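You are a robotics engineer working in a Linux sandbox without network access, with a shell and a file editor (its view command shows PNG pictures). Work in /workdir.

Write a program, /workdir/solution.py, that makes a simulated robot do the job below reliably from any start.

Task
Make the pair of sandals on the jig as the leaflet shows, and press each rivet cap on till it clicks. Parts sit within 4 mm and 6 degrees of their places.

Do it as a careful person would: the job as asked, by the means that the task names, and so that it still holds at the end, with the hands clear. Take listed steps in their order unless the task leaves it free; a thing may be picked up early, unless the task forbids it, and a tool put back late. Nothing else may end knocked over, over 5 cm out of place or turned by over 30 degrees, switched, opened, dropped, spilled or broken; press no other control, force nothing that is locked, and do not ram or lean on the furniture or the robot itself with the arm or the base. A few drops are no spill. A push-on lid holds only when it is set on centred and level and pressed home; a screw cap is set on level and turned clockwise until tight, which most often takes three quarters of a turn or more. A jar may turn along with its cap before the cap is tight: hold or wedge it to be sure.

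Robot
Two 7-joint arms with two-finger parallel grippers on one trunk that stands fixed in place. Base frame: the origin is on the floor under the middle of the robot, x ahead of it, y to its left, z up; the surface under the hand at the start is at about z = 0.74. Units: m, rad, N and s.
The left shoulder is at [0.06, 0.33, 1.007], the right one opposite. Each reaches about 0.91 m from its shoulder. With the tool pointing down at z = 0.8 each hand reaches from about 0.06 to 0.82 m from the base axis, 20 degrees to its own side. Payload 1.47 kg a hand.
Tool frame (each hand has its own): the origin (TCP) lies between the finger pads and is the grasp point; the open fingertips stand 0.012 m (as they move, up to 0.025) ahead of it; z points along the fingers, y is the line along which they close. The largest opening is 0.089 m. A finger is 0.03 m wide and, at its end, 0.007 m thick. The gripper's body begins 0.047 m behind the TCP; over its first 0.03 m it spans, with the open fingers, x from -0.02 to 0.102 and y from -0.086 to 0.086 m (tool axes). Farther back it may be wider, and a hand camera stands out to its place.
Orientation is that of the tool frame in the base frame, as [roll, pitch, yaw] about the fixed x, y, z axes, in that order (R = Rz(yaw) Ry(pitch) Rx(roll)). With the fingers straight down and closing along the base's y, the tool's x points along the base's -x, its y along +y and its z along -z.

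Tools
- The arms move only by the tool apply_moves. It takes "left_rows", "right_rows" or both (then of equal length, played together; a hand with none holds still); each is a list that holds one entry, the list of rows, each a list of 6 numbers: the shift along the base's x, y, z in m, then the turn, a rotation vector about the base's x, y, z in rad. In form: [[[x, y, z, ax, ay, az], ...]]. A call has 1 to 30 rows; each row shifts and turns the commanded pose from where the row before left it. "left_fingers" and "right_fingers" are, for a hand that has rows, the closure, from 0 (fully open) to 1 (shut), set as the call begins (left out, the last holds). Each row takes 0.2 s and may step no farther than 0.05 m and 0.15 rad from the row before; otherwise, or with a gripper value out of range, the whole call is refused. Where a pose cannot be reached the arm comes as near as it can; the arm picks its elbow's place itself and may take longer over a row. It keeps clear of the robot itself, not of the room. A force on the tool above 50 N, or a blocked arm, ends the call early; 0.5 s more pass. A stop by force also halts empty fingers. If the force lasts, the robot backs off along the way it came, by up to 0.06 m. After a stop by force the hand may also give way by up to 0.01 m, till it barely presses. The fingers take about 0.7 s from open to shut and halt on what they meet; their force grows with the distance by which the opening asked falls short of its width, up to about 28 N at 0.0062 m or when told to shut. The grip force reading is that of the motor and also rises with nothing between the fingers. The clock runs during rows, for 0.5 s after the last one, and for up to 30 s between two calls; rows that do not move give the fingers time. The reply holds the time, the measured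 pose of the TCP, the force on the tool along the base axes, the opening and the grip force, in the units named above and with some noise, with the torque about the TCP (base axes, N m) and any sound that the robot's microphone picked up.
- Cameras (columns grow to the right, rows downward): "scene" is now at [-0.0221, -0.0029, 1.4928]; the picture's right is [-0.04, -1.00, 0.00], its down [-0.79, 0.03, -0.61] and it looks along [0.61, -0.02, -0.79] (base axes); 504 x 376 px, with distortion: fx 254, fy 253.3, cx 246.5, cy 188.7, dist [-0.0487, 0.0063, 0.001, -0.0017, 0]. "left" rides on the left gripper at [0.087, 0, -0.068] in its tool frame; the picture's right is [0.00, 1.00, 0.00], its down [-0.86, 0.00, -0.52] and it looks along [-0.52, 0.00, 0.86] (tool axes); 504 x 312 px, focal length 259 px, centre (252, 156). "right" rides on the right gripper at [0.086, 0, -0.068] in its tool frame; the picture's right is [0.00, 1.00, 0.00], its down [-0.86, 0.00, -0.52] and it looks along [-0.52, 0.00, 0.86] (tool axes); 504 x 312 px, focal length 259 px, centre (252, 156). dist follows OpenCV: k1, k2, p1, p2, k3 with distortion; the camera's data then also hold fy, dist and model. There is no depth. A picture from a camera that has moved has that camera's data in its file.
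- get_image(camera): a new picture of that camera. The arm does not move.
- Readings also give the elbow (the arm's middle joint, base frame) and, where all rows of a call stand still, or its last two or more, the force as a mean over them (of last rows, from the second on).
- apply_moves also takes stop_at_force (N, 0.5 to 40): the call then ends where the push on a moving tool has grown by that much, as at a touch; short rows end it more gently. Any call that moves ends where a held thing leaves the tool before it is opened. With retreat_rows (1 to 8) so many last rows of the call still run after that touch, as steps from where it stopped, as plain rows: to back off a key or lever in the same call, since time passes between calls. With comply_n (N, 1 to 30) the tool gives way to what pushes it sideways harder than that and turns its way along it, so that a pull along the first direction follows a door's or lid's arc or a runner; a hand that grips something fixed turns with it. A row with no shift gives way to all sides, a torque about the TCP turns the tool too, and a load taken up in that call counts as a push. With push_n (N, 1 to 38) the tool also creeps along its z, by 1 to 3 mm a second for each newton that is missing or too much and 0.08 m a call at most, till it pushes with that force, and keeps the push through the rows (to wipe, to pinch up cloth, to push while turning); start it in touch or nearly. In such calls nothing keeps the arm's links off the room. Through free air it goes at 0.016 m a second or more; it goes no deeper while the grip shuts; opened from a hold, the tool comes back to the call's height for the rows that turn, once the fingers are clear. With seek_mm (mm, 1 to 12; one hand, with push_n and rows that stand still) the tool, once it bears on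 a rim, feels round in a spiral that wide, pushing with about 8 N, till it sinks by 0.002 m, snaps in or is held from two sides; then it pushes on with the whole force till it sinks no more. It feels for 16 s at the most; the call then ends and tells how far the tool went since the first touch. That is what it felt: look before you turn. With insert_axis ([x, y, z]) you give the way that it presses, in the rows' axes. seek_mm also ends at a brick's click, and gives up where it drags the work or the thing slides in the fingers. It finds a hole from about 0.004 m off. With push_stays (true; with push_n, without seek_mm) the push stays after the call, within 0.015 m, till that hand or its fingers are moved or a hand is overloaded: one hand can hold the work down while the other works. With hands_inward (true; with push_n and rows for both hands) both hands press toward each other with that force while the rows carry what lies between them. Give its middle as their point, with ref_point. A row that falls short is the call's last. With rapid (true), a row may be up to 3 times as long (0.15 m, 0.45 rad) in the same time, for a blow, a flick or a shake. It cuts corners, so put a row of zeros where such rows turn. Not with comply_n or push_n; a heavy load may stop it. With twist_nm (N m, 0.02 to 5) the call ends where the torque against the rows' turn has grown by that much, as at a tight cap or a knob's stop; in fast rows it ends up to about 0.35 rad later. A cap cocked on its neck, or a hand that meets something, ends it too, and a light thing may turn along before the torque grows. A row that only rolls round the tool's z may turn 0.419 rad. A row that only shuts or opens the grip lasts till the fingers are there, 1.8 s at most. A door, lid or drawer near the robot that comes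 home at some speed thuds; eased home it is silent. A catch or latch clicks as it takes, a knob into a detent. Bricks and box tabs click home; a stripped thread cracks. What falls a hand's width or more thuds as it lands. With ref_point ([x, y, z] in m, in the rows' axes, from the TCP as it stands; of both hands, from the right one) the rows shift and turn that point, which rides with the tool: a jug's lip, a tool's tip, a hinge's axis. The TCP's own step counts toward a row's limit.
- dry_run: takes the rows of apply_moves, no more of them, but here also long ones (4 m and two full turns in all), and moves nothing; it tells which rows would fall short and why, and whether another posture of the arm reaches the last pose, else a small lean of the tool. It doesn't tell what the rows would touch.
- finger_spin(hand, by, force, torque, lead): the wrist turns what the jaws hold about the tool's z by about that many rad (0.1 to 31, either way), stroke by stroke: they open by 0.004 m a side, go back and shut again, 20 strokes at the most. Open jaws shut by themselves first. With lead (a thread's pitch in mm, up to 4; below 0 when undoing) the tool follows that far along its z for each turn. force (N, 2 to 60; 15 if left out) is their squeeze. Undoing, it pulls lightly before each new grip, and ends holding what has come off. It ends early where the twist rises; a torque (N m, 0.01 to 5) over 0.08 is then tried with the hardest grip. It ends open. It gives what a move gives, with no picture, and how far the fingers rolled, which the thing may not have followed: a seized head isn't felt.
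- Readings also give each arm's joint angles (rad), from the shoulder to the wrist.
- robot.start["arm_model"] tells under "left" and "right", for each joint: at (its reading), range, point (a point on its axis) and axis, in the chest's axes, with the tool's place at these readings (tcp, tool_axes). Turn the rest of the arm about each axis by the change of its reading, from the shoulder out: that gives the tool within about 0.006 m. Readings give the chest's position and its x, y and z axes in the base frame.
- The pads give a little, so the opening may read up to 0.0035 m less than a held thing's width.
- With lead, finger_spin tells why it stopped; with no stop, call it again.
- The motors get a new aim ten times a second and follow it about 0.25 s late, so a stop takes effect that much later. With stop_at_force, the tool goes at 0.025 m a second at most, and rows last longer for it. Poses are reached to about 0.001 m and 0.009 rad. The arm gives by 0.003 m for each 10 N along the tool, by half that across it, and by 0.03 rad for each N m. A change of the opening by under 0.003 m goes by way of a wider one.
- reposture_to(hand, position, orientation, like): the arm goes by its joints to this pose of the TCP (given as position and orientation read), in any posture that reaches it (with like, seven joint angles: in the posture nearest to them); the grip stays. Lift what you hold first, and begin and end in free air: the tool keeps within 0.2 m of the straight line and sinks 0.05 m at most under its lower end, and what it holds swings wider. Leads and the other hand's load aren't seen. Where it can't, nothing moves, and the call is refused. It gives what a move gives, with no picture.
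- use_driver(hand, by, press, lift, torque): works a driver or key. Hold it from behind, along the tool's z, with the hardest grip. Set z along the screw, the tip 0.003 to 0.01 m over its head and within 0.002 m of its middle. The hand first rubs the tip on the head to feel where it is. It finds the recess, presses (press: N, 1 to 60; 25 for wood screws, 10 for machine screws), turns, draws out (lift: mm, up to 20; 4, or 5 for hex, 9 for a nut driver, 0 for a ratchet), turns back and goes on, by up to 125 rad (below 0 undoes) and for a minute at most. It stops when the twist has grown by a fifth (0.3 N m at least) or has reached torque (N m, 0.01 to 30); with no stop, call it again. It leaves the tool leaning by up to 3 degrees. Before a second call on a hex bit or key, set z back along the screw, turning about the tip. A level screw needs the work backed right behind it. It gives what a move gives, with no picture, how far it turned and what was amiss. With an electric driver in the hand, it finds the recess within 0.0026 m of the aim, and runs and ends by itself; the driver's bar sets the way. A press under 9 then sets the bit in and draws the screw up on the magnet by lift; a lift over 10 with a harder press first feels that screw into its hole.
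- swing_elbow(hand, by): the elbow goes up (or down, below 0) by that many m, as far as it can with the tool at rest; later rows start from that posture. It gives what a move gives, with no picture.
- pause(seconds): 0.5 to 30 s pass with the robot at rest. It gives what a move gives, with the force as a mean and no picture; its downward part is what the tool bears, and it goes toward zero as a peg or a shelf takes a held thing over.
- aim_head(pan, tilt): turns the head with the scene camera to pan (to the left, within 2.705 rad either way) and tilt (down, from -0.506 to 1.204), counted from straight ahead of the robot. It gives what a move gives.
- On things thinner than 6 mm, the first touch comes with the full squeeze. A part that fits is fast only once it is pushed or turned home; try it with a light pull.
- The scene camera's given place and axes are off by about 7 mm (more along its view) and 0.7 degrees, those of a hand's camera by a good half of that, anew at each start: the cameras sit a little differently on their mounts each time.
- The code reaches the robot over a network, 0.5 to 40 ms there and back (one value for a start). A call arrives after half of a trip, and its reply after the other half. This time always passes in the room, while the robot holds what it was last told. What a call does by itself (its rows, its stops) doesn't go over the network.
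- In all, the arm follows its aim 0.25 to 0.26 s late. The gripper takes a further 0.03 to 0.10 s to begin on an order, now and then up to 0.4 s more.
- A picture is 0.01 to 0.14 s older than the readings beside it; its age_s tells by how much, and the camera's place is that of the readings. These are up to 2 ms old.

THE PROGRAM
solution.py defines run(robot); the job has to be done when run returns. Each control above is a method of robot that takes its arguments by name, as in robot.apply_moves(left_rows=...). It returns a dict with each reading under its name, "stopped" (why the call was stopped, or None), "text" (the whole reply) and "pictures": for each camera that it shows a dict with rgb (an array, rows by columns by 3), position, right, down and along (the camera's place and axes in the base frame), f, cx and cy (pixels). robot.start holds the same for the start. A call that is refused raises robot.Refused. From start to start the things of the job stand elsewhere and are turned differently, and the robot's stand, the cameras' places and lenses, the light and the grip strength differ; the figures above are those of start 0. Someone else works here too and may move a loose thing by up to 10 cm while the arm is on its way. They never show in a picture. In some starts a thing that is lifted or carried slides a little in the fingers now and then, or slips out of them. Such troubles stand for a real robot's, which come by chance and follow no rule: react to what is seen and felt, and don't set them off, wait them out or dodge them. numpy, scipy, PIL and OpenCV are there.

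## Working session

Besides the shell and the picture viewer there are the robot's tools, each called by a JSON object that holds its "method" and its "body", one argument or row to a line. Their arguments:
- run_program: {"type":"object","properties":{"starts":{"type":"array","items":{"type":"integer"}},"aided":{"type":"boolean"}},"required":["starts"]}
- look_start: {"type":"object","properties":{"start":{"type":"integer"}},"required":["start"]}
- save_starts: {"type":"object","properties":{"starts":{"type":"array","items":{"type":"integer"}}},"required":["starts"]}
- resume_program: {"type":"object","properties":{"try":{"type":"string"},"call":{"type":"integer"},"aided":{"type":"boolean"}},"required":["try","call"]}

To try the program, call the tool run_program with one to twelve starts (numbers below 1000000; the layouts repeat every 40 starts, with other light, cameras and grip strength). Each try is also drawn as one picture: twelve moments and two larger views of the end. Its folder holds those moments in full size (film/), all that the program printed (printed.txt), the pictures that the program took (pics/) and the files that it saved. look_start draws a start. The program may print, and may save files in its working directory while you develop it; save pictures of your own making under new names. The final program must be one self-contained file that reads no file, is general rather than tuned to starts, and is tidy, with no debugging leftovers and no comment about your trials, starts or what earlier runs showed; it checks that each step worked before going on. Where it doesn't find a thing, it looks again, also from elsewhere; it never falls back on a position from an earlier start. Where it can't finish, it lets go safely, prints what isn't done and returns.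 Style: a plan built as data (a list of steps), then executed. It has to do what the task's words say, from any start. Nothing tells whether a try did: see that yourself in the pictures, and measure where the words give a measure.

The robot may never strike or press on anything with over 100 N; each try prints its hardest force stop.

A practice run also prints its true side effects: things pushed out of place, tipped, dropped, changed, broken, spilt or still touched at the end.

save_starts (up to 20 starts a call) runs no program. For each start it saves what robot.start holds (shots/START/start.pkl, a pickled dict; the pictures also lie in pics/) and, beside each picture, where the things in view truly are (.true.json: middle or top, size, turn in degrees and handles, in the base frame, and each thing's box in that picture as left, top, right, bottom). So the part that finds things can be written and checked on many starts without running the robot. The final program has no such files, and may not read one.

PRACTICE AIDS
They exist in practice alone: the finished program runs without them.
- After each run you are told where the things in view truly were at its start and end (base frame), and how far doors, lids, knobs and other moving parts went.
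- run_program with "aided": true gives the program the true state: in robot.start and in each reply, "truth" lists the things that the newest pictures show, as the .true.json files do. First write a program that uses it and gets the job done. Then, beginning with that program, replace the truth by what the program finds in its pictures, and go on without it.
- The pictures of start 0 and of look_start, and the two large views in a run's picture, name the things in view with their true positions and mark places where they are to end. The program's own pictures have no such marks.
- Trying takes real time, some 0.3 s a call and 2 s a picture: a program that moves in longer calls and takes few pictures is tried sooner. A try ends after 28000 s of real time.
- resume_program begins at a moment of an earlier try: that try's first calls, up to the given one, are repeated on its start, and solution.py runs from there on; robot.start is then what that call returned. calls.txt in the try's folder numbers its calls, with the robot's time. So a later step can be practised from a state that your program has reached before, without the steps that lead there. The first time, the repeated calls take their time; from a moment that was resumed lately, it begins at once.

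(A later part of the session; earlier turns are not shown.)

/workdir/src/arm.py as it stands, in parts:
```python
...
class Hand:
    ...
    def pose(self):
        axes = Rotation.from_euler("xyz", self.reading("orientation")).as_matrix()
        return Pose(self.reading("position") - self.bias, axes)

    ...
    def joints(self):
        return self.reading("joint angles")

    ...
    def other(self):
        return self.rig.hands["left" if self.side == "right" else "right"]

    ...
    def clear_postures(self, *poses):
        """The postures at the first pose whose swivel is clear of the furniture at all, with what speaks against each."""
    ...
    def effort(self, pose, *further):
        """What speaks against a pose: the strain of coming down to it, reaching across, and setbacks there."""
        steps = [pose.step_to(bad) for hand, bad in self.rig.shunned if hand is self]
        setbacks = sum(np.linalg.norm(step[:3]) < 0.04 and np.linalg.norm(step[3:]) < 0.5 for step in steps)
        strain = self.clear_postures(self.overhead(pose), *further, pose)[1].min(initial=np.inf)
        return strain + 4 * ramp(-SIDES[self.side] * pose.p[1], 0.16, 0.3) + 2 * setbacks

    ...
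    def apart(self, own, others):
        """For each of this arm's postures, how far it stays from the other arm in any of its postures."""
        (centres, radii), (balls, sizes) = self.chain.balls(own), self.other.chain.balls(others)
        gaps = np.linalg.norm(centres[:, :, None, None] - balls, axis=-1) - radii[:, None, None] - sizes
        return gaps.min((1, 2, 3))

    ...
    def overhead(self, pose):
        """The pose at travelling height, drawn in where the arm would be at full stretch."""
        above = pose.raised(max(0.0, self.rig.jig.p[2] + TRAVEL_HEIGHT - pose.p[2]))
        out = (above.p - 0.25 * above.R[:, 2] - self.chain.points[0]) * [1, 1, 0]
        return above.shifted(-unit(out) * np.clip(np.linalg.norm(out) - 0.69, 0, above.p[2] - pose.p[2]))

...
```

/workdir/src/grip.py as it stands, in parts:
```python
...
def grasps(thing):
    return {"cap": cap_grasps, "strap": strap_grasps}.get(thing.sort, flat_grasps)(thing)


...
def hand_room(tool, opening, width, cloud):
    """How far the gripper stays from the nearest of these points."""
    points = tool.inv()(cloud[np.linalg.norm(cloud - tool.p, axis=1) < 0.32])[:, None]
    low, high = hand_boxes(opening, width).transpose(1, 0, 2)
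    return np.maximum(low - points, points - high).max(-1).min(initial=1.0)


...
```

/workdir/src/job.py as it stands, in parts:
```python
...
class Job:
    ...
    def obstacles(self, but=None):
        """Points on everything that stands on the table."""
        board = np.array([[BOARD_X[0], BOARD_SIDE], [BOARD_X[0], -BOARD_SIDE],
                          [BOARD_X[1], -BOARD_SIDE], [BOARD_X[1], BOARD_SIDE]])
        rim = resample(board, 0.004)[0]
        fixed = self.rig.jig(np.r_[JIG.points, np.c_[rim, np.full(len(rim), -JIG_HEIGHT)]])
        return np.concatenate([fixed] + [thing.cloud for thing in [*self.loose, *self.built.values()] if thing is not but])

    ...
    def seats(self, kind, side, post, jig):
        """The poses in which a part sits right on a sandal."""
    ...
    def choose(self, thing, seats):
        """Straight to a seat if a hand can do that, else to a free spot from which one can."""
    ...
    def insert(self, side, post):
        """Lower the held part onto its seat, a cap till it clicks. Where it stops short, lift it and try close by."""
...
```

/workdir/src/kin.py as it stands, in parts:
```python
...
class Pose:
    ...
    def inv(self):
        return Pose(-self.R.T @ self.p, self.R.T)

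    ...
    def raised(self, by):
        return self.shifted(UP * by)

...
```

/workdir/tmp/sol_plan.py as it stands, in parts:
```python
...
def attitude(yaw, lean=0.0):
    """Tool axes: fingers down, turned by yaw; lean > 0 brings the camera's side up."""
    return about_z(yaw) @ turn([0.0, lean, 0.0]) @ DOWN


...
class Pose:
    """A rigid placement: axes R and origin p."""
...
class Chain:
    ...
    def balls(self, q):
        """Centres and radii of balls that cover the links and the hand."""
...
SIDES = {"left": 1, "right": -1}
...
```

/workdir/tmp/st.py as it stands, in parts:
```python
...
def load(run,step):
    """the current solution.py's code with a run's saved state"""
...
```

```bash
cd /workdir && cat > tmp/x.py <<'EOF'
import sys; sys.path.insert(0,'tmp')
from st import *
m,job=load('035_start63',7)
import numpy as np
print(np.round(job.rig.jig.p,3))
for t in job.loose: print(t.kind, np.round(t.middle,3), round(t.score,2), round(t.pose.yaw,2), round(t.pose.tilt,2))
h=job.hands['right']
for kind in ('right footbed',):
    th=[t for t in job.loose if t.kind==kind][0]
    cloud=job.obstacles(th)
    for g in m.grasps(th):
        room=m.hand_room(g.tool,g.opening,g.width,cloud)
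        seat=job.seats(kind,'right',None,job.rig.jig)[0]@g.hold.inv()
        print(kind,g.use,np.round(g.tool.p,3),round(g.tool.yaw,2),round(g.cost,1),round(room,4),round(h.effort(g.tool),1), round(h.effort(seat,seat.raised(0.04)),1))
    mv=job.choose(th,job.seats(kind,'right',None,job.rig.jig)); print(mv.to_seat,np.round(mv.grasp.tool.p,3),mv.grasp.use)
EOF
python3 tmp/x.py; grep -h "^move.*\(footbed\|sole\) aside" -A6 runs/0[23]*/log.txt | grep -E "^move|fingers': 1.0" | cut -c1-110; cat src/kin.py | sed -n 60,136p
```

```text
[0.591 0.005 0.769]
right footbed [ 0.588 -0.427  0.751] 0.98 2.83 0.1
red strap [ 0.382 -0.406  0.754] 0.79 -2.72 0.06
cap [ 0.405 -0.094  0.752] 0.78 0.0 0.0
cap [ 0.366 -0.035  0.743] 0.78 0.0 0.0
red strap [0.404 0.326 0.763] 0.77 2.87 0.07
cap [0.421 0.04  0.753] 0.77 0.0 0.0
cap [ 0.448 -0.271  0.752] 0.77 0.0 0.0
brown strap [ 0.402 -0.271  0.772] 0.76 0.09 0.01
cap [ 0.445 -0.213  0.752] 0.72 0.0 0.0
cap [0.381 0.172 0.743] 0.71 0.0 0.0
cap [ 0.474 -0.182  0.752] 0.7 0.0 0.0
brown strap [0.676 0.386 0.777] 0.69 0.05 0.17
cap [ 0.44  -0.153  0.753] 0.68 0.0 0.0
right footbed fit [ 0.649 -0.448  0.768] 2.83 0.0 0.0067 inf 0.0
right footbed fit [ 0.651 -0.449  0.769] 2.84 1.2 0.0067 inf 0.0
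right footbed fit [ 0.646 -0.448  0.77 ] 2.82 1.2 0.0067 4.2 0.0
right footbed fit [ 0.649 -0.448  0.768] -0.31 0.8 0.0067 inf 0.0
right footbed fit [ 0.646 -0.448  0.77 ] -0.33 2.0 0.0067 4.2 0.0
right footbed fit [ 0.651 -0.449  0.769] -0.3 2.0 0.0067 inf 0.0
right footbed shift [ 0.587 -0.425  0.768] -0.31 2.0 0.0021 inf 0.0
right footbed shift [ 0.587 -0.425  0.768] 2.83 2.0 0.0021 inf 0.0
right footbed shift [ 0.604 -0.48   0.767] 1.25 4.0 0.0441 inf 0.0
right footbed shift [ 0.604 -0.48   0.767] -1.89 4.0 0.0441 inf 0.0
right footbed shift [ 0.564 -0.365  0.779] 1.25 9.0 0.0087 0.2 0.0
right footbed shift [ 0.564 -0.365  0.779] -1.89 9.0 0.0087 0.5 0.0
right footbed shift [ 0.53  -0.466  0.769] 1.25 9.0 0.0353 inf 0.0
right footbed shift [ 0.53  -0.466  0.769] -1.89 9.0 0.0353 inf 0.0
False [ 0.564 -0.365  0.779] shift
move right right footbed aside [ 0.494 -0.326  0.771]
   t218.8 apply r n4 p[ 0.5149 -0.4568  0.7718] w0.0617 f[-0.1 -0.7 -0.2] q[-0.3  0.4  0.   2.2  0.2  0.6 -0.9
move right right footbed aside [ 0.669 -0.17   0.776]
   t228.3 apply r n4 p[ 0.6937 -0.3645  0.78  ] w0.0000 f[-0.5  0.  -0.5] q[-0.1  0.8 -0.   1.5  0.2  0.9  1.1
move right right footbed aside [ 0.645 -0.164  0.776]
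   t258.3 apply r n4 p[ 0.6989 -0.3781  0.7803] w0.0199 f[-1.  -0.1  0.4] q[-0.1  0.8  0.   1.4  0.1  0.9 -1.8
move right right footbed aside [ 0.437 -0.22   0.772]
   t266.1 apply r n4 p[ 0.4096 -0.3262  0.7718] w0.0607 f[-0.6 -0.3  0.2] q[-0.   0.   0.   2.7  0.   0.4  1. 
move right right footbed aside [ 0.437 -0.22   0.772]
   t223.7 apply r n4 p[ 0.4099 -0.3267  0.7723] w0.0607 f[ 0.1 -0.1  2.8] q[-0.   0.   0.   2.7 -0.   0.4  1. 
move right right footbed aside [ 0.505 -0.256  0.776]
   t204.7 apply r n4 p[ 0.5269 -0.3894  0.7846] w0.0001 f[-0.5  1.2  0.2] q[-0.2  0.3  0.   2.2  0.2  0.6  0.8
move right right footbed aside [ 0.483 -0.254  0.776]
   t227.7 apply r n4 p[ 0.5346 -0.4039  0.7824] w0.0000 f[ 0.5  0.  -0.9] q[-0.2  0.3  0.1  2.2  0.2  0.6 -2.1
move right right footbed aside [ 0.442 -0.3    0.776]
   t258.9 apply r n4 p[ 0.4667 -0.4266  0.7793] w0.0210 f[-0.6  0.6  0.1] q[-0.3  0.2  0.   2.4  0.2  0.6 -2. 
move right right footbed aside [ 0.58  -0.241  0.771]
   t243.2 apply r n4 p[ 0.5807 -0.4134  0.7716] w0.0587 f[-0.7  1.1  2.6] q[ 0.5  0.7 -0.8  1.9  0.8  0.9  2.4
move right right footbed aside [ 0.454 -0.255  0.776]
   t214.3 apply r n4 p[ 0.5221 -0.4199  0.7794] w0.0000 f[ 0.2 -0.5  0.1] q[-0.1  0.3 -0.1  2.2  0.3  0.6  1.2
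move right right footbed aside [ 0.451 -0.273  0.776]
   t241.8 apply r n4 p[ 0.4505 -0.4252  0.7772] w0.0212 f[ 0.  -0.4  0.3] q[-0.1  0.2 -0.1  2.5  0.2  0.5 -1.8
move right right footbed aside [ 0.564 -0.211  0.776]
   t239.9 apply r n4 p[ 0.5644 -0.3664  0.7797] w0.0003 f[-0.1 -0.6 -0.2] q[ 0.4  0.5 -0.5  2.1  0.5  0.7 -1.7
move right right footbed aside [ 0.571 -0.208  0.776]
   t263.9 apply r n4 p[ 0.5597 -0.3799  0.7775] w0.0000 f[-0.4 -0.3 -0.6] q[ 0.   0.4 -0.2  2.1  0.3  0.7  1.7
move right right footbed aside [ 0.582 -0.206  0.776]
   t289.0 apply r n4 p[ 0.5558 -0.3934  0.7775] w0.0000 f[0.2 1.  0.7] q[ 0.1  0.4 -0.3  2.1  0.3  0.7 -1.4] {
        return np.r_[other.p - self.p, turn_of(other.R @ self.R.T)]

    @property
    def yaw(self):
        return np.arctan2(self.R[1, 0], self.R[0, 0])

    @property
    def tilt(self):
        return np.arccos(np.clip(self.R[2, 2], -1, 1))


class Chain:
    """Kinematics of one arm, to choose postures that keep its links off the furniture."""

    SWIVELS = np.linspace(-1.6, 1.6, 17)
    HAND_BALLS = np.array([[0, 0, -0.09, 0.045], [0, 0, -0.15, 0.05], [0.085, 0, -0.07, 0.025],
                           [0, 0.055, -0.06, 0.03], [0, -0.055, -0.06, 0.03], [0, 0, -0.005, 0.02]])

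    def __init__(self, model, chest):
        self.at = np.array(model["at"])
        self.low, self.high = np.array(model["range"]).T
        self.points = np.array(model["point"]) + chest
        self.axes = unit(np.array(model["axis"]))
        self.tool = Pose(np.array(model["tcp"]) + chest, turn(turn_of(np.array(model["tool_axes"]).T)))
        self.cross = np.array([np.cross(np.eye(3), axis) for axis in self.axes])

    def forward(self, q):
        """Joint points, joint axes, tool origin and tool axes for each row of joint angles."""
        R, p = np.tile(np.eye(3), (len(q), 1, 1)), np.zeros((len(q), 3))
        points, axes = [], []
        for i, K in enumerate(self.cross):
            points.append(R @ self.points[i] + p)
            axes.append(R @ self.axes[i])
            a = (q[:, i] - self.at[i])[:, None, None]
            R = R @ (np.eye(3) + np.sin(a) * K + (1 - np.cos(a)) * K @ K)
            p = points[-1] - R @ self.points[i]
        return np.stack(points, 1), np.stack(axes, 1), R @ self.tool.p + p, R @ self.tool.R

    def balls(self, q):
        """Centres and radii of balls that cover the links and the hand."""
        points, axes, p, R = self.forward(q)
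        shoulder, elbow, wrist, head = points[:, 1], points[:, 3], points[:, 5], points[:, 6]
        bulge = -0.04 * axes[:, 5]  # the forearm meets the wrist from one side
        links = [(shoulder + elbow) / 2, elbow, (2 * elbow + wrist) / 3, (elbow + 2 * wrist) / 3,
                 (elbow + 4 * wrist) / 5 + bulge, wrist + bulge, wrist, head - 0.08 * R[:, :, 2]]
        hand = np.einsum("nij,kj->nki", R, self.HAND_BALLS[:, :3]) + p[:, None]
        radii = np.r_[0.09, 0.09, 0.08, 0.07, 0.052, 0.057, 0.07, 0.06, self.HAND_BALLS[:, 3]]
        return np.concatenate([np.stack(links, 1), hand], 1), radii

    def postures(self, pose):
        """Elbow-up joint angles for a pose, one row for each swivel of the arm, and which rows reach it."""
        reach = pose.p - 0.25 * pose.R[:, 2] - self.points[0]
        q = np.tile([0.0, 0.3, 0.0, 1.6, 0.0, 1.2, 0.0], (len(self.SWIVELS), 1))
        q[:, 2] = self.SWIVELS
        q[:, 0] = np.arctan2(reach[1], reach[0]) * self.axes[0, 2] - 0.8 * self.SWIVELS
        _, axes, _, R = self.forward(q)
        q[:, 6] = np.arctan2(np.einsum("ni,ni->n", np.cross(R[:, :, 1], pose.R[:, 1]), axes[:, 6]),
                             R[:, :, 1] @ pose.R[:, 1])
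        free = [0, 1, 3, 4, 5, 6]
        for _ in range(30):
            points, axes, p, R = self.forward(q)
            error = np.c_[pose.p - p, 0.3 * turn_of(pose.R @ R.transpose(0, 2, 1))]
            miss = np.linalg.norm(error, axis=1)
            if miss.max() < 2e-4:
                break
            J = np.concatenate([np.cross(axes, p[:, None] - points), 0.3 * axes], 2)[:, free]
            step = np.linalg.solve(J @ J.transpose(0, 2, 1) + 2e-5 * np.eye(6), J @ error[:, :, None])[:, :, 0]
            q[:, free] += step * np.minimum(1, 0.4 / np.abs(step).max(1, keepdims=True))
            q[:, 3] = np.maximum(q[:, 3], 0.45)
        q[:, [4, 6]] = wrap(q[:, [4, 6]])
        return q, (miss < 5e-4) & (q > self.low + 0.06).all(1) & (q < self.high - 0.06).all(1)

    def strain(self, q):
        """How far each posture is from an easy one."""
        spare = np.minimum(q - self.low, self.high - q)
        spare[:, 3] = np.minimum(spare[:, 3], q[:, 3] - 0.4)
        return 0.5 * q[:, 2] ** 2 + 0.1 * q[:, 4] ** 2 + 12 * (np.maximum(0, 0.45 - spare) ** 2).sum(1)
```

```bash
cd /workdir && awk '/== cap 1 of the right/,/== cap 2 of the right/' runs/035_start61/log.txt | grep -v "pic v" | cut -c1-180 | head -40; cat > tmp/x.py <<'EOF'
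import sys; sys.path.insert(0,'tmp')
from st import *
import numpy as np
for run,k in (('035_start63',55),('035_start63',53),('035_start61',51),('035_start61',52)):
    m,job=load(run,k)
    h,goal=job.rig.heading
    print(run,k,h.side,'at',np.round(h.pose.p,3),np.round(h.joints,1),'room',h.room(h.joints[None]).round(3),'goal',np.round(goal.p,3),'tilt',round(np.pi-goal.tilt,2))
    top=h.overhead(goal); q,cost=h.clear_postures(top,goal)
    floor=job.rig.jig.p[2]+m.TRAVEL_HEIGHT-0.025
    def why(a,b):
        way=np.linspace(a,b,24); tips=h.chain.balls(way)[0][:,-1]
        return round(tips[:,2].min()-floor,3),round(h.room(way).min(),3),round(h.apart(way,h.other.joints[None]).min(),3)
    for e,c in zip(q,cost): print('   end',np.round(e,1),round(c,1),why(h.joints,e))
    for place in ((h.pose.p+top.p)/2+0.07*m.UP, job.rig.jig([-0.08,m.SIDES[h.side]*0.25,0.22])):
        for yaw in (np.pi,np.pi/2,-np.pi/2):
            qq,cc=h.clear_postures(m.Pose(place,m.attitude(yaw)))
            if len(qq): print('   via',np.round(place,2),round(yaw,1),why(h.joints,qq[cc.argmin()]),[why(qq[cc.argmin()],e) for e in q[:2]])
EOF
python3 tmp/x.py | sed 's/np.float64//g'
```

```text
== cap 1 of the right sandal (step 16, call 384, cpu 74)
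   t548.8 apply l n1 p[0.5087 0.0202 0.8844] w0.0249 f[ 0.3 -0.7  0.5] q[ 0.6  0.3  0.   1.9  0.   0.9 -1. ]   
   t552.0 repos l n0 p[0.3003 0.6035 1.0087] w0.0249 f[-0.4  0.1 -0.3] q[-0.9 -0.4  0.   2.3  0.   1.2 -0.9]   
   t553.7 apply l n2 p[0.2994 0.6046 1.0089] w0.0249 f[-0.6  0.3 -0.2] q[-0.9 -0.4  0.   2.3  0.   1.2 -0.9]   
   t557.3 repos r n0 p[ 0.3273 -0.2491  0.8844] w0.0888 f[-0.5  0.1 -1.1] q[ 0.6 -0.3 -0.   2.6 -0.4  1.1  2.4]   
   t558.6 apply r n4 p[ 0.3284 -0.2498  0.7933] w0.0888 f[-0.4  0.4  0.3] q[ 0.5 -0.1 -0.   2.7 -0.5  0.8  2.5] {'right_fingers': 0.0}  
      bore [ 0.   -0.01  1.  ] [array([], dtype=float64), array([-0.3])]
   seen cap 0.88 [ 0.3289 -0.2819  0.7441] tilt 0  None
   t560.8 apply r n3 p[ 0.3287 -0.2494  0.8844] w0.0888 f[-0.3  0.3  1. ] q[ 0.6 -0.3  0.   2.6 -0.4  1.1  2.4]   
   t563.2 repos r n0 p[ 0.3208 -0.2826  0.8842] w0.0888 f[-0.2  0.3 -0.6] q[-0.9 -1.1  1.   2.8  0.9  1.3  2.6]   
   t564.9 apply r n4 p[ 0.3208 -0.2823  0.7933] w0.0404 f[-0.1  0.1  0.3] q[-0.8 -0.7  1.2  2.9  0.9  0.8  2.7] {'right_fingers': 0.551}  
      bore [ 0.   -0.01  1.  ] [array([], dtype=float64), array([-0.31, -0.15])]
   seen cap 0.87 [ 0.3289 -0.282   0.7441] tilt 0 confirmed [0.99, 1.0]
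move right cap seat [ 0.583 -0.006  0.818]
   t566.8 apply r n2 p[ 0.321  -0.2817  0.7937] w0.0242 f[0.2 0.1 0. ] q[-0.8 -0.7  1.2  2.9  0.9  0.8  2.7] {'right_fingers': 0.721}  
   t568.0 apply r n2 p[ 0.3208 -0.282   0.7824] w0.0242 f[-0.1  0.3  0.3] q[-0.8 -0.5  1.2  2.9  0.9  0.7  2.7]   
   t569.8 apply r n5 p[ 0.3207 -0.2823  0.7676] w0.0242 f[-0.5  0.4  0.2] q[-0.8 -0.4  1.1  2.9  0.8  0.5  2.8] {'stop_at_force': 6}  
   t571.5 apply r n4 p[ 0.3207 -0.2824  0.7676] w0.0128 f[ 0.2  0.2 -0.6] q[-0.8 -0.4  1.1  2.9  0.8  0.5  2.8] {'right_fingers': 1.0}  
   t572.7 apply r n3 p[ 0.3202 -0.2827  0.7877] w0.0128 f[ 1.  -0.1  0.2] q[-0.7 -0.5  1.   2.9  0.8  0.6  2.8]   
   held cap 0.87 [-0.3 -0.  -0.7  0.   2.1 -0. ] [-8.5 -0.  22.8]
   t579.5 apply r n30 p[ 0.504  -0.0899  0.8726] w0.0128 f[-0.8 -0.1  0.2] q[-1.8 -0.3  2.3  2.   0.3  0.9  0.5]   
   t583.2 apply r n16 p[ 0.5816 -0.0072  0.8729] w0.0128 f[ 0.4  0.4 -0.3] q[-2.2 -0.6  2.7  1.5  0.3  1.1 -1.2]   
   t583.9 apply r n1 p[ 0.5797 -0.0087  0.8829] w0.0128 f[ 0.5 -0.2 -0.3] q[-2.2 -0.6  2.6  1.5  0.3  1.1 -1.2]   
   REFUSED reposture_to right [ 0.583 -0.006  0.884] [-3.14  0.    1.57] [ 0.6  0.6  0.   1.5 -0.   1.1 -1. ]  it found no way there; nothing moved
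   REFUSED reposture_to right [ 0.583 -0.006  0.884] [-3.14  0.    1.57] [ 0.4  0.6  0.2  1.5 -0.1  1.1 -0.9]  it found no way there; nothing moved
   REFUSED reposture_to right [ 0.581 -0.007  0.954] [ 3.14  0.   -0.  ] [0.6 0.5 0.  1.4 0.  1.2 0.6]  it found no way there; nothing moved
   REFUSED reposture_to right [ 0.581 -0.007  0.954] [-3.14  0.   -1.57] [0.6 0.5 0.  1.4 0.  1.2 2.1]  it found no way there; nothing moved
   REFUSED reposture_to right [ 0.581 -0.007  0.954] [3.14 0.   1.57] [ 0.6  0.5  0.   1.4  0.   1.2 -1. ]  it found no way there; nothing moved
   REFUSED reposture_to right [ 0.459 -0.245  0.989] [ 3.14  0.   -0.  ] [ 0.2 -0.2  0.   2.2  0.   1.2  0.2]  it found no way there; nothing moved
   REFUSED reposture_to right [ 0.459 -0.245  0.989] [-3.14  0.   -1.57] [ 0.2 -0.2  0.   2.2  0.   1.2  1.8]  it found no way there; nothing moved
   REFUSED reposture_to right [ 0.459 -0.245  0.989] [3.14 0.   1.57] [ 0.2 -0.2  0.   2.2  0.   1.2 -1.4]  it found no way there; nothing moved
TROUBLE the right hand finds no clear way
   state 51 (at 51, call 411, cpu 78)
   t591.5 apply r n30 p[ 0.3983 -0.2012  0.8175] w0.0000 f[1.2 0.  0.3] q[-1.9  0.1  2.2  2.6 -0.2  0.6  1.9]  stopped in row 30 (right hand): the held thing left the tool; the com
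   t593.7 apply r n2 p[ 0.3981 -0.2011  0.8851] w0.0000 f[0.4 0.3 1. ] q[-1.9  0.4  2.3  2.5 -0.3  0.9  2. ]   
TROUBLE the right hand finds no clear way
   state 52 (at 52, call 413, cpu 81)
TROUBLE the right hand finds no clear way
   state 53 (at 53, call 413, cpu 81)
   t598.9 repos r n0 p[ 0.5393 -0.1406  1.0046] w0.0000 f[0.1 0.5 0.5] q[ 0.1 -0.   0.4  2.1 -0.3  0.9  1. ]   
035_start63 55 right at [ 0.585 -0.446  0.89 ] [ 0.1  0.6 -0.2  1.4 -0.2  1.5  2.5] room [0.004] goal [ 0.582 -0.472  0.886] tilt 0.45
   end [ 0.5  1.3 -1.6  1.2  1.   2.   2.3] 6.6 ((-0.013), (-0.044), (0.448))
   end [ 0.5  1.2 -1.4  1.2  0.9  1.9  2.4] 6.2 ((-0.004), (-0.03), (0.447))
   end [ 0.4  1.1 -1.2  1.2  0.7  1.8  2.5] 5.9 ((0.006), (-0.019), (0.45))
   end [ 0.4  0.9 -1.   1.2  0.5  1.7  2.6] 5.7 ((0.016), (-0.011), (0.455))
   end [ 0.3  0.9 -0.8  1.2  0.4  1.7  2.6] 5.5 ((0.024), (-0.005), (0.463))
   via [ 0.51 -0.24  0.99] 3.1 ((0.036), (0.004), (0.432)) [((0.017), (-0.072), (0.432)), ((0.023), (-0.057), (0.432))]
   via [ 0.51 -0.24  0.99] 1.6 ((0.036), (0.004), (0.432)) [((0.017), (-0.062), (0.432)), ((0.023), (-0.046), (0.432))]
   via [ 0.51 -0.24  0.99] -1.6 ((0.036), (-0.003), (0.432)) [((0.017), (-0.062), (0.432)), ((0.023), (-0.051), (0.432))]
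035_start63 53 right at [ 0.554 -0.395  0.886] [ 0.1  0.2 -0.3  2.   0.2  0.9 -1.3] room [0.007] goal [ 0.587 -0.46   0.889] tilt 0.45
   end [ 0.5  1.3 -1.6  1.1  1.1  2.   2.4] 2.7 ((-0.008), (-0.093), (0.447))
   end [ 0.5  1.2 -1.4  1.2  0.9  1.9  2.4] 2.9 ((0.0), (-0.079), (0.446))
   end [ 0.4  1.1 -1.2  1.2  0.7  1.8  2.5] 3.1 ((0.009), (-0.063), (0.449))
   end [ 0.4  1.  -1.   1.2  0.5  1.8  2.6] 3.2 ((0.018), (-0.049), (0.454))
   end [ 0.3  0.9 -0.8  1.2  0.4  1.7  2.7] 3.2 ((0.026), (-0.039), (0.455))
   end [ 0.2  0.8 -0.6  1.2  0.3  1.7  2.7] 5.5 ((0.031), (-0.032), (0.455))
   via [ 0.57 -0.43  0.96] -1.6 ((0.032), (-0.001), (0.392)) [((0.035), (-0.035), (0.387)), ((0.035), (-0.028), (0.388))]
   via [ 0.51 -0.24  0.99] 3.1 ((0.032), (0.007), (0.433)) [((0.022), (-0.067), (0.433)), ((0.028), (-0.05), (0.433))]
   via [ 0.51 -0.24  0.99] 1.6 ((0.032), (0.007), (0.433)) [((0.022), (-0.06), (0.433)), ((0.028), (-0.043), (0.433))]
   via [ 0.51 -0.24  0.99] -1.6 ((0.032), (0.007), (0.433)) [((0.022), (-0.06), (0.433)), ((0.028), (-0.044), (0.433))]
035_start61 51 right at [ 0.58  -0.009  0.883] [-2.2 -0.6  2.6  1.5  0.3  1.1 -1.2] room [0.114] goal [ 0.583 -0.006  0.873] tilt 0.0
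   end [ 1.4  1.3 -1.6  1.4  1.3  1.6 -1.6] 1.5 ((-0.058), (0.017), (0.215))
   end [ 1.4  1.1 -1.4  1.4  1.1  1.5 -1.6] 1.1 ((-0.03), (0.043), (0.225))
   end [ 1.3  1.  -1.2  1.4  0.9  1.3 -1.5] 0.8 ((-0.001), (0.069), (0.246))
   end [ 1.2  0.8 -1.   1.5  0.7  1.2 -1.4] 0.6 ((0.02), (0.079), (0.27))
   end [ 1.1  0.7 -0.8  1.5  0.5  1.2 -1.3] 0.4 ((0.029), (0.082), (0.291))
   end [ 1.   0.6 -0.6  1.5  0.4  1.1 -1.2] 0.2 ((0.029), (0.083), (0.303))
   end [ 0.9  0.6 -0.4  1.5  0.3  1.1 -1.2] 0.1 ((0.029), (0.084), (0.301))
   end [ 0.7  0.6 -0.2  1.5  0.1  1.1 -1.1] 0.0 ((0.029), (0.084), (0.301))
   end [ 0.6  0.6  0.   1.5 -0.   1.1 -1. ] 0.0 ((0.029), (0.082), (0.301))
   end [ 0.4  0.6  0.2  1.5 -0.1  1.1 -0.9] 0.0 ((0.029), (0.08), (0.303))
   end [ 0.3  0.6  0.4  1.5 -0.3  1.1 -0.9] 0.1 ((0.029), (0.076), (0.304))
   end [ 0.1  0.6  0.6  1.5 -0.4  1.1 -0.8] 0.2 ((0.029), (0.066), (0.306))
   end [-0.   0.7  0.8  1.5 -0.5  1.2 -0.7] 0.4 ((0.029), (0.053), (0.309))
   end [-0.1  0.8  1.   1.5 -0.7  1.2 -0.6] 0.6 ((0.029), (0.035), (0.311))
   end [-0.2  1.   1.2  1.4 -0.9  1.3 -0.5] 0.8 ((0.029), (0.015), (0.313))
   end [-0.3  1.1  1.4  1.4 -1.1  1.5 -0.5] 1.1 ((0.029), (-0.006), (0.314))
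   end [-0.3  1.3  1.6  1.4 -1.3  1.6 -0.4] 1.5 ((0.029), (-0.026), (0.313))
   via [ 0.58 -0.01  0.95] 3.1 ((0.029), (0.085), (0.298)) [((-0.05), (0.053), (0.215)), ((-0.028), (0.075), (0.225))]
   via [ 0.58 -0.01  0.95] 1.6 ((0.029), (0.085), (0.298)) [((-0.05), (0.037), (0.215)), ((-0.028), (0.056), (0.225))]
   via [ 0.58 -0.01  0.95] -1.6 ((0.029), (0.084), (0.299)) [((-0.05), (0.058), (0.215)), ((-0.028), (0.074), (0.225))]
   via [ 0.46 -0.25  0.99] 3.1 ((0.029), (0.076), (0.286)) [((-0.009), (0.076), (0.215)), ((0.004), (0.076), (0.225))]
   via [ 0.46 -0.25  0.99] 1.6 ((0.029), (0.076), (0.286)) [((-0.009), (0.069), (0.215)), ((0.004), (0.076), (0.225))]
   via [ 0.46 -0.25  0.99] -1.6 ((0.029), (0.076), (0.286)) [((-0.009), (0.076), (0.215)), ((0.004), (0.076), (0.225))]
035_start61 52 right at [ 0.398 -0.201  0.885] [-1.9  0.4  2.3  2.5 -0.3  0.9  2. ] room [-0.002] goal [ 0.539 -0.19   1.004] tilt 0.35
   end [ 1.3 -0.3 -1.   2.2 -0.3  0.8  0.1] 2.7 ((-0.037), (-0.002), (0.421))
   end [ 1.1 -0.2 -0.8  2.2 -0.2  0.7  0. ] 0.5 ((-0.037), (-0.002), (0.424))
   end [ 0.9 -0.2 -0.6  2.2 -0.1  0.7 -0. ] 0.2 ((-0.035), (-0.002), (0.424))
   end [ 0.7 -0.2 -0.4  2.2 -0.   0.7 -0.1] 0.1 ((-0.032), (-0.002), (0.424))
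   end [ 0.5 -0.2 -0.2  2.2  0.   0.7 -0.1] 0.0 ((-0.028), (-0.002), (0.424))
   end [ 0.3 -0.2  0.   2.2  0.1  0.7 -0.2] 0.0 ((-0.023), (-0.002), (0.422))
   end [ 0.1 -0.2  0.2  2.2  0.1  0.7 -0.2] 0.0 ((-0.018), (-0.002), (0.419))
   end [-0.1 -0.2  0.4  2.2  0.2  0.7 -0.2] 0.1 ((-0.013), (-0.002), (0.413))
   end [-0.4 -0.2  0.6  2.2  0.2  0.7 -0.3] 0.2 ((-0.008), (-0.002), (0.403))
   end [-0.6 -0.2  0.8  2.2  0.3  0.8 -0.4] 0.3 ((-0.004), (-0.002), (0.388))
   end [-0.8 -0.3  1.   2.2  0.4  0.8 -0.4] 0.5 ((-0.002), (-0.002), (0.362))
   end [-1.1 -0.5  1.2  2.2  0.7  0.9 -0.6] 0.8 ((-0.008), (-0.002), (0.299))
   via [ 0.47 -0.2   1.01] 3.1 ((-0.012), (-0.002), (0.419)) [((0.15), (0.009), (0.428)), ((0.15), (0.033), (0.428))]
   via [ 0.47 -0.2   1.01] 1.6 ((-0.012), (-0.002), (0.419)) [((0.15), (0.009), (0.428)), ((0.15), (0.033), (0.428))]
   via [ 0.47 -0.2   1.01] -1.6 ((-0.012), (-0.002), (0.419)) [((0.15), (0.009), (0.428)), ((0.15), (0.033), (0.428))]
   via [ 0.46 -0.25  0.99] 3.1 ((-0.025), (-0.002), (0.419)) [((0.135), (0.009), (0.438)), ((0.135), (0.033), (0.438))]
   via [ 0.46 -0.25  0.99] 1.6 ((-0.025), (-0.002), (0.419)) [((0.135), (0.009), (0.438)), ((0.135), (0.033), (0.438))]
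   via [ 0.46 -0.25  0.99] -1.6 ((-0.025), (-0.002), (0.419)) [((0.135), (0.009), (0.438)), ((0.135), (0.033), (0.438))]
```

```bash
cd /workdir && ls && wc -l src/*.py && cat src/grip.py
```

```text
L
S
build.py
pics
runs
shots
solution.py
src
src_ctx3
start0
tmp
   252 src/arm.py
   133 src/devtail.py
   275 src/find.py
   120 src/grip.py
   580 src/job.py
    57 src/job0.py
    22 src/job1.py
   136 src/kin.py
   132 src/parts.py
   275 src/see.py
  1982 total
from arm import *

# ---------------------------------------------------------------- ways to hold a part

HEEL_X, HEEL_WIDTH = -0.064, 0.0508
TAB_WIDTH = 0.0208
TIPPING_LEAN = 1.22


class Grasp:
    """A tool pose on a part, the part's width between the fingers, and what speaks against it.

    use tells what the grasp is good for: to "fit" the part, to "tip" it over, or only to "shift" it.
    """

    def __init__(self, part, tip, axes, width, cost=0.0, use="fit", play=None):
        self.tool = part @ Pose(np.array(tip) - axes[:, 2] * tip_depth(width), axes)
        self.hold = self.tool.inv() @ part
        self.width, self.cost, self.use = width, cost, use
        self.opening = min(width + (play or (0.012 if width < 0.02 else 0.016)), FULL_OPENING)


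def flat_grasps(thing):
    """Across the heel, where the sides are parallel; only to shift it, also across the waist or by a tab."""
    low = POCKET_DEPTH + 0.0015 if thing.sort == "sole" else 0.002  # a sole sinks into its pocket
    sign = SIDES[thing.kind.split()[0]]
    by_heel = [Grasp(thing.pose, [HEEL_X, 0, low + FINGER_HALF * abs(lean)], attitude(yaw, lean), HEEL_WIDTH,
                     cost + 10 * abs(lean)) for yaw, cost in ((np.pi, 0.0), (0.0, 0.8)) for lean in (0, 0.12, -0.12)]
    by_waist = [Grasp(thing.pose, [0.002, sign * 0.0035, 0.002], attitude(yaw), 0.061, 2.0, "shift") for yaw in (0, np.pi)]
    tabs = ((-0.031, -0.044, 4.0), (0.043, 0.0535, 9.0), (0.043, -0.0535, 9.0))  # the toe's tabs are short and taper
    by_tabs = [Grasp(thing.pose, [x, sign * y, 0.002], attitude(yaw), TAB_WIDTH, cost, "shift")
               for x, y, cost in tabs for yaw in (np.pi / 2, -np.pi / 2)]
    return by_heel + by_waist + by_tabs


def strap_grasps(thing):
    """Across the band at its crown; across its legs to shift it, or to tip up one that lies on its side."""
    span, height, width = STRAPS[thing.kind.split()[0]][:3]
    if is_upright(thing):
        by_crown = [Grasp(thing.pose, [0, 0, height - 0.012], attitude(yaw, lean), width, 5 * abs(lean))
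                    for yaw in (np.pi / 2, -np.pi / 2) for lean in (0, 0.2, -0.2, 0.45)]
        by_legs = [Grasp(thing.pose, [0, 0, 0.0045 + 0.009 * abs(lean)], attitude(yaw, lean), 2 * span - 0.001,
                         2 + 3 * abs(lean), "shift") for yaw in (0, np.pi) for lean in (0, 0.3, -0.3, 0.6, -0.5)]
        return by_crown + by_legs
    part = thing.pose if thing.pose.R[2, 0] > 0 else thing.pose @ Pose(R=about_z(np.pi))
    by_legs = [Grasp(part, [rise - width / 2 + FINGER_HALF * np.sin(lean), 0, 0.004 + FINGER_HALF * np.cos(lean)],
                     attitude(0, np.pi / 2 - lean), 2 * span, 100 * rise + 2 * (0.3 - lean), "tip")
               for rise in (0.003, 0.007, 0.011) for lean in (0.3, 0.18)]
    lying = turn([0, np.pi / 2, 0])
    leaning = [Grasp(part, [0.002 - width / 2 + FINGER_HALF * np.sin(abs(slant)), 0,
                            0.004 + FINGER_HALF * np.cos(slant) + (width / 2 + 0.007) * np.tan(max(slant, 0))],
                     lying @ attitude(yaw, slant * np.cos(yaw)), 2 * span - 0.001, 4 + 3 * abs(slant), "shift")
               for slant, yaw in ((0.5, 0.0), (0.5, np.pi), (0.8, 0.0), (-0.5, np.pi), (-0.8, np.pi))]
    sag = (height - 0.0062) * (1 - np.sqrt(1 - (FINGER_HALF / (span - 0.0027)) ** 2))
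    by_crown = [Grasp(part, [0.003 - width / 2, 0, height - (0.0027 + sag) / 2], lying @ attitude(yaw), 0.0027 + sag, 8.0, "shift")
                for yaw in (np.pi / 2, -np.pi / 2)]
    return by_legs + leaning + by_crown


def cap_grasps(thing):
    """Near the fingers' edge, since a post stands close to its strap; nearer still for tipping or shifting a cap."""
    width, yaws, centre = 2 * CAP_RADIUS, np.radians(np.arange(0, 360, 22.5)), thing.pose.p
    if is_upright(thing):
        part = Pose(centre)
        best = [Grasp(Pose(centre, about_z(yaw)), [inset - FINGER_HALF, 0, 0.0025 - CAP_WALL / 2], DOWN, width, cost)
                for yaw in yaws for inset, cost in ((0.007, 0.0), (0.0045, 0.7))]
    elif thing.pose.tilt > 2.4:
        part = Pose(centre, DOWN)
        best = [Grasp(Pose(centre, about_z(yaw) @ DOWN), [FINGER_HALF - 0.005, 0, cap_lift(thing) - 0.0017],
                      np.eye(3), width, use="tip") for yaw in yaws]
    else:
        dome = unit(thing.pose.R[:, 2] * [1, 1, 0])
        part = Pose(centre, np.c_[UP, np.cross(dome, UP), dome])
        best = [Grasp(part, [0.002 - CAP_RADIUS, 0, FINGER_HALF - 0.004], attitude(0, np.pi / 2), width, cost, "tip", play)
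                for play, cost in ((0.012, 0.0), (0.007, 1.0))]
    for yaw, (inset, lean, cost) in product(yaws, ((0.006, 0, 8.0), (0.003, 0, 9.0), (0.003, 0.25, 8.5), (0.003, 0.5, 8.7))):
        corner = centre + about_z(yaw) @ [inset, 0, 0.0018 - cap_lift(thing)]
        axes = attitude(yaw, lean)
        best.append(Grasp(part, part.inv()(corner + FINGER_HALF * axes[:, 0]), part.R.T @ axes, 0.012, cost, "shift"))
    return best


def grasps(thing):
    return {"cap": cap_grasps, "strap": strap_grasps}.get(thing.sort, flat_grasps)(thing)


def hand_boxes(opening, width):
    """Boxes round the gripper, in tool axes, while it closes from an opening to a width."""
    tip, half = tip_depth(width), opening / 2
    return np.array([[[-FINGER_HALF, -half - 0.007, tip - 0.02], [FINGER_HALF, half + 0.007, tip]],
                     [[-0.016, -half - 0.012, tip - 0.05], [0.016, half + 0.012, tip - 0.017]],
                     [[-0.02, -half - 0.04, -0.05], [0.02, half + 0.04, tip - 0.042]],
                     [[-0.02, -0.086, -0.077], [0.102, 0.086, -0.047]],
                     [[-0.042, -0.045, -0.3], [0.045, 0.045, -0.077]]])


def hand_room(tool, opening, width, cloud):
    """How far the gripper stays from the nearest of these points."""
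    points = tool.inv()(cloud[np.linalg.norm(cloud - tool.p, axis=1) < 0.32])[:, None]
    low, high = hand_boxes(opening, width).transpose(1, 0, 2)
    return np.maximum(low - points, points - high).max(-1).min(initial=1.0)


def bore_contrast(view, pose):
    """How much darker the middle of a cap's end is than the ring round it; None unless that end is seen."""
    if unit(view.eye.p - pose.p) @ -pose.R[:, 2] < 0.4:
        return None
    light = [view.sample(view.rgb, view.project(pose(np.c_[circle([0, 0], radius), np.full(24, -0.004)]))) @ LUMA
             for radius in (0.65 * CAP_BORE, 1.5 * CAP_BORE)]
    return float(np.percentile(np.log((light[1] + 10) / (light[0] + 10)), 35))


def with_open_end_found(cap, views):
    """The cap's pose turned so that its z points away from the end that shows a bore."""
    poses = [cap.pose, cap.pose @ Pose(R=DOWN)]
    contrasts = [[value for value in (bore_contrast(view, pose) for view in views) if value is not None]
                 for pose in poses]
    log("      bore", np.round(cap.pose.R[:, 2], 2), [np.round(c, 2) for c in contrasts])
    evidence = [np.mean(values) if values else 0.08 for values in contrasts]
    return Thing(cap.kind, poses[int(np.argmax(evidence))], cap.score)
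```

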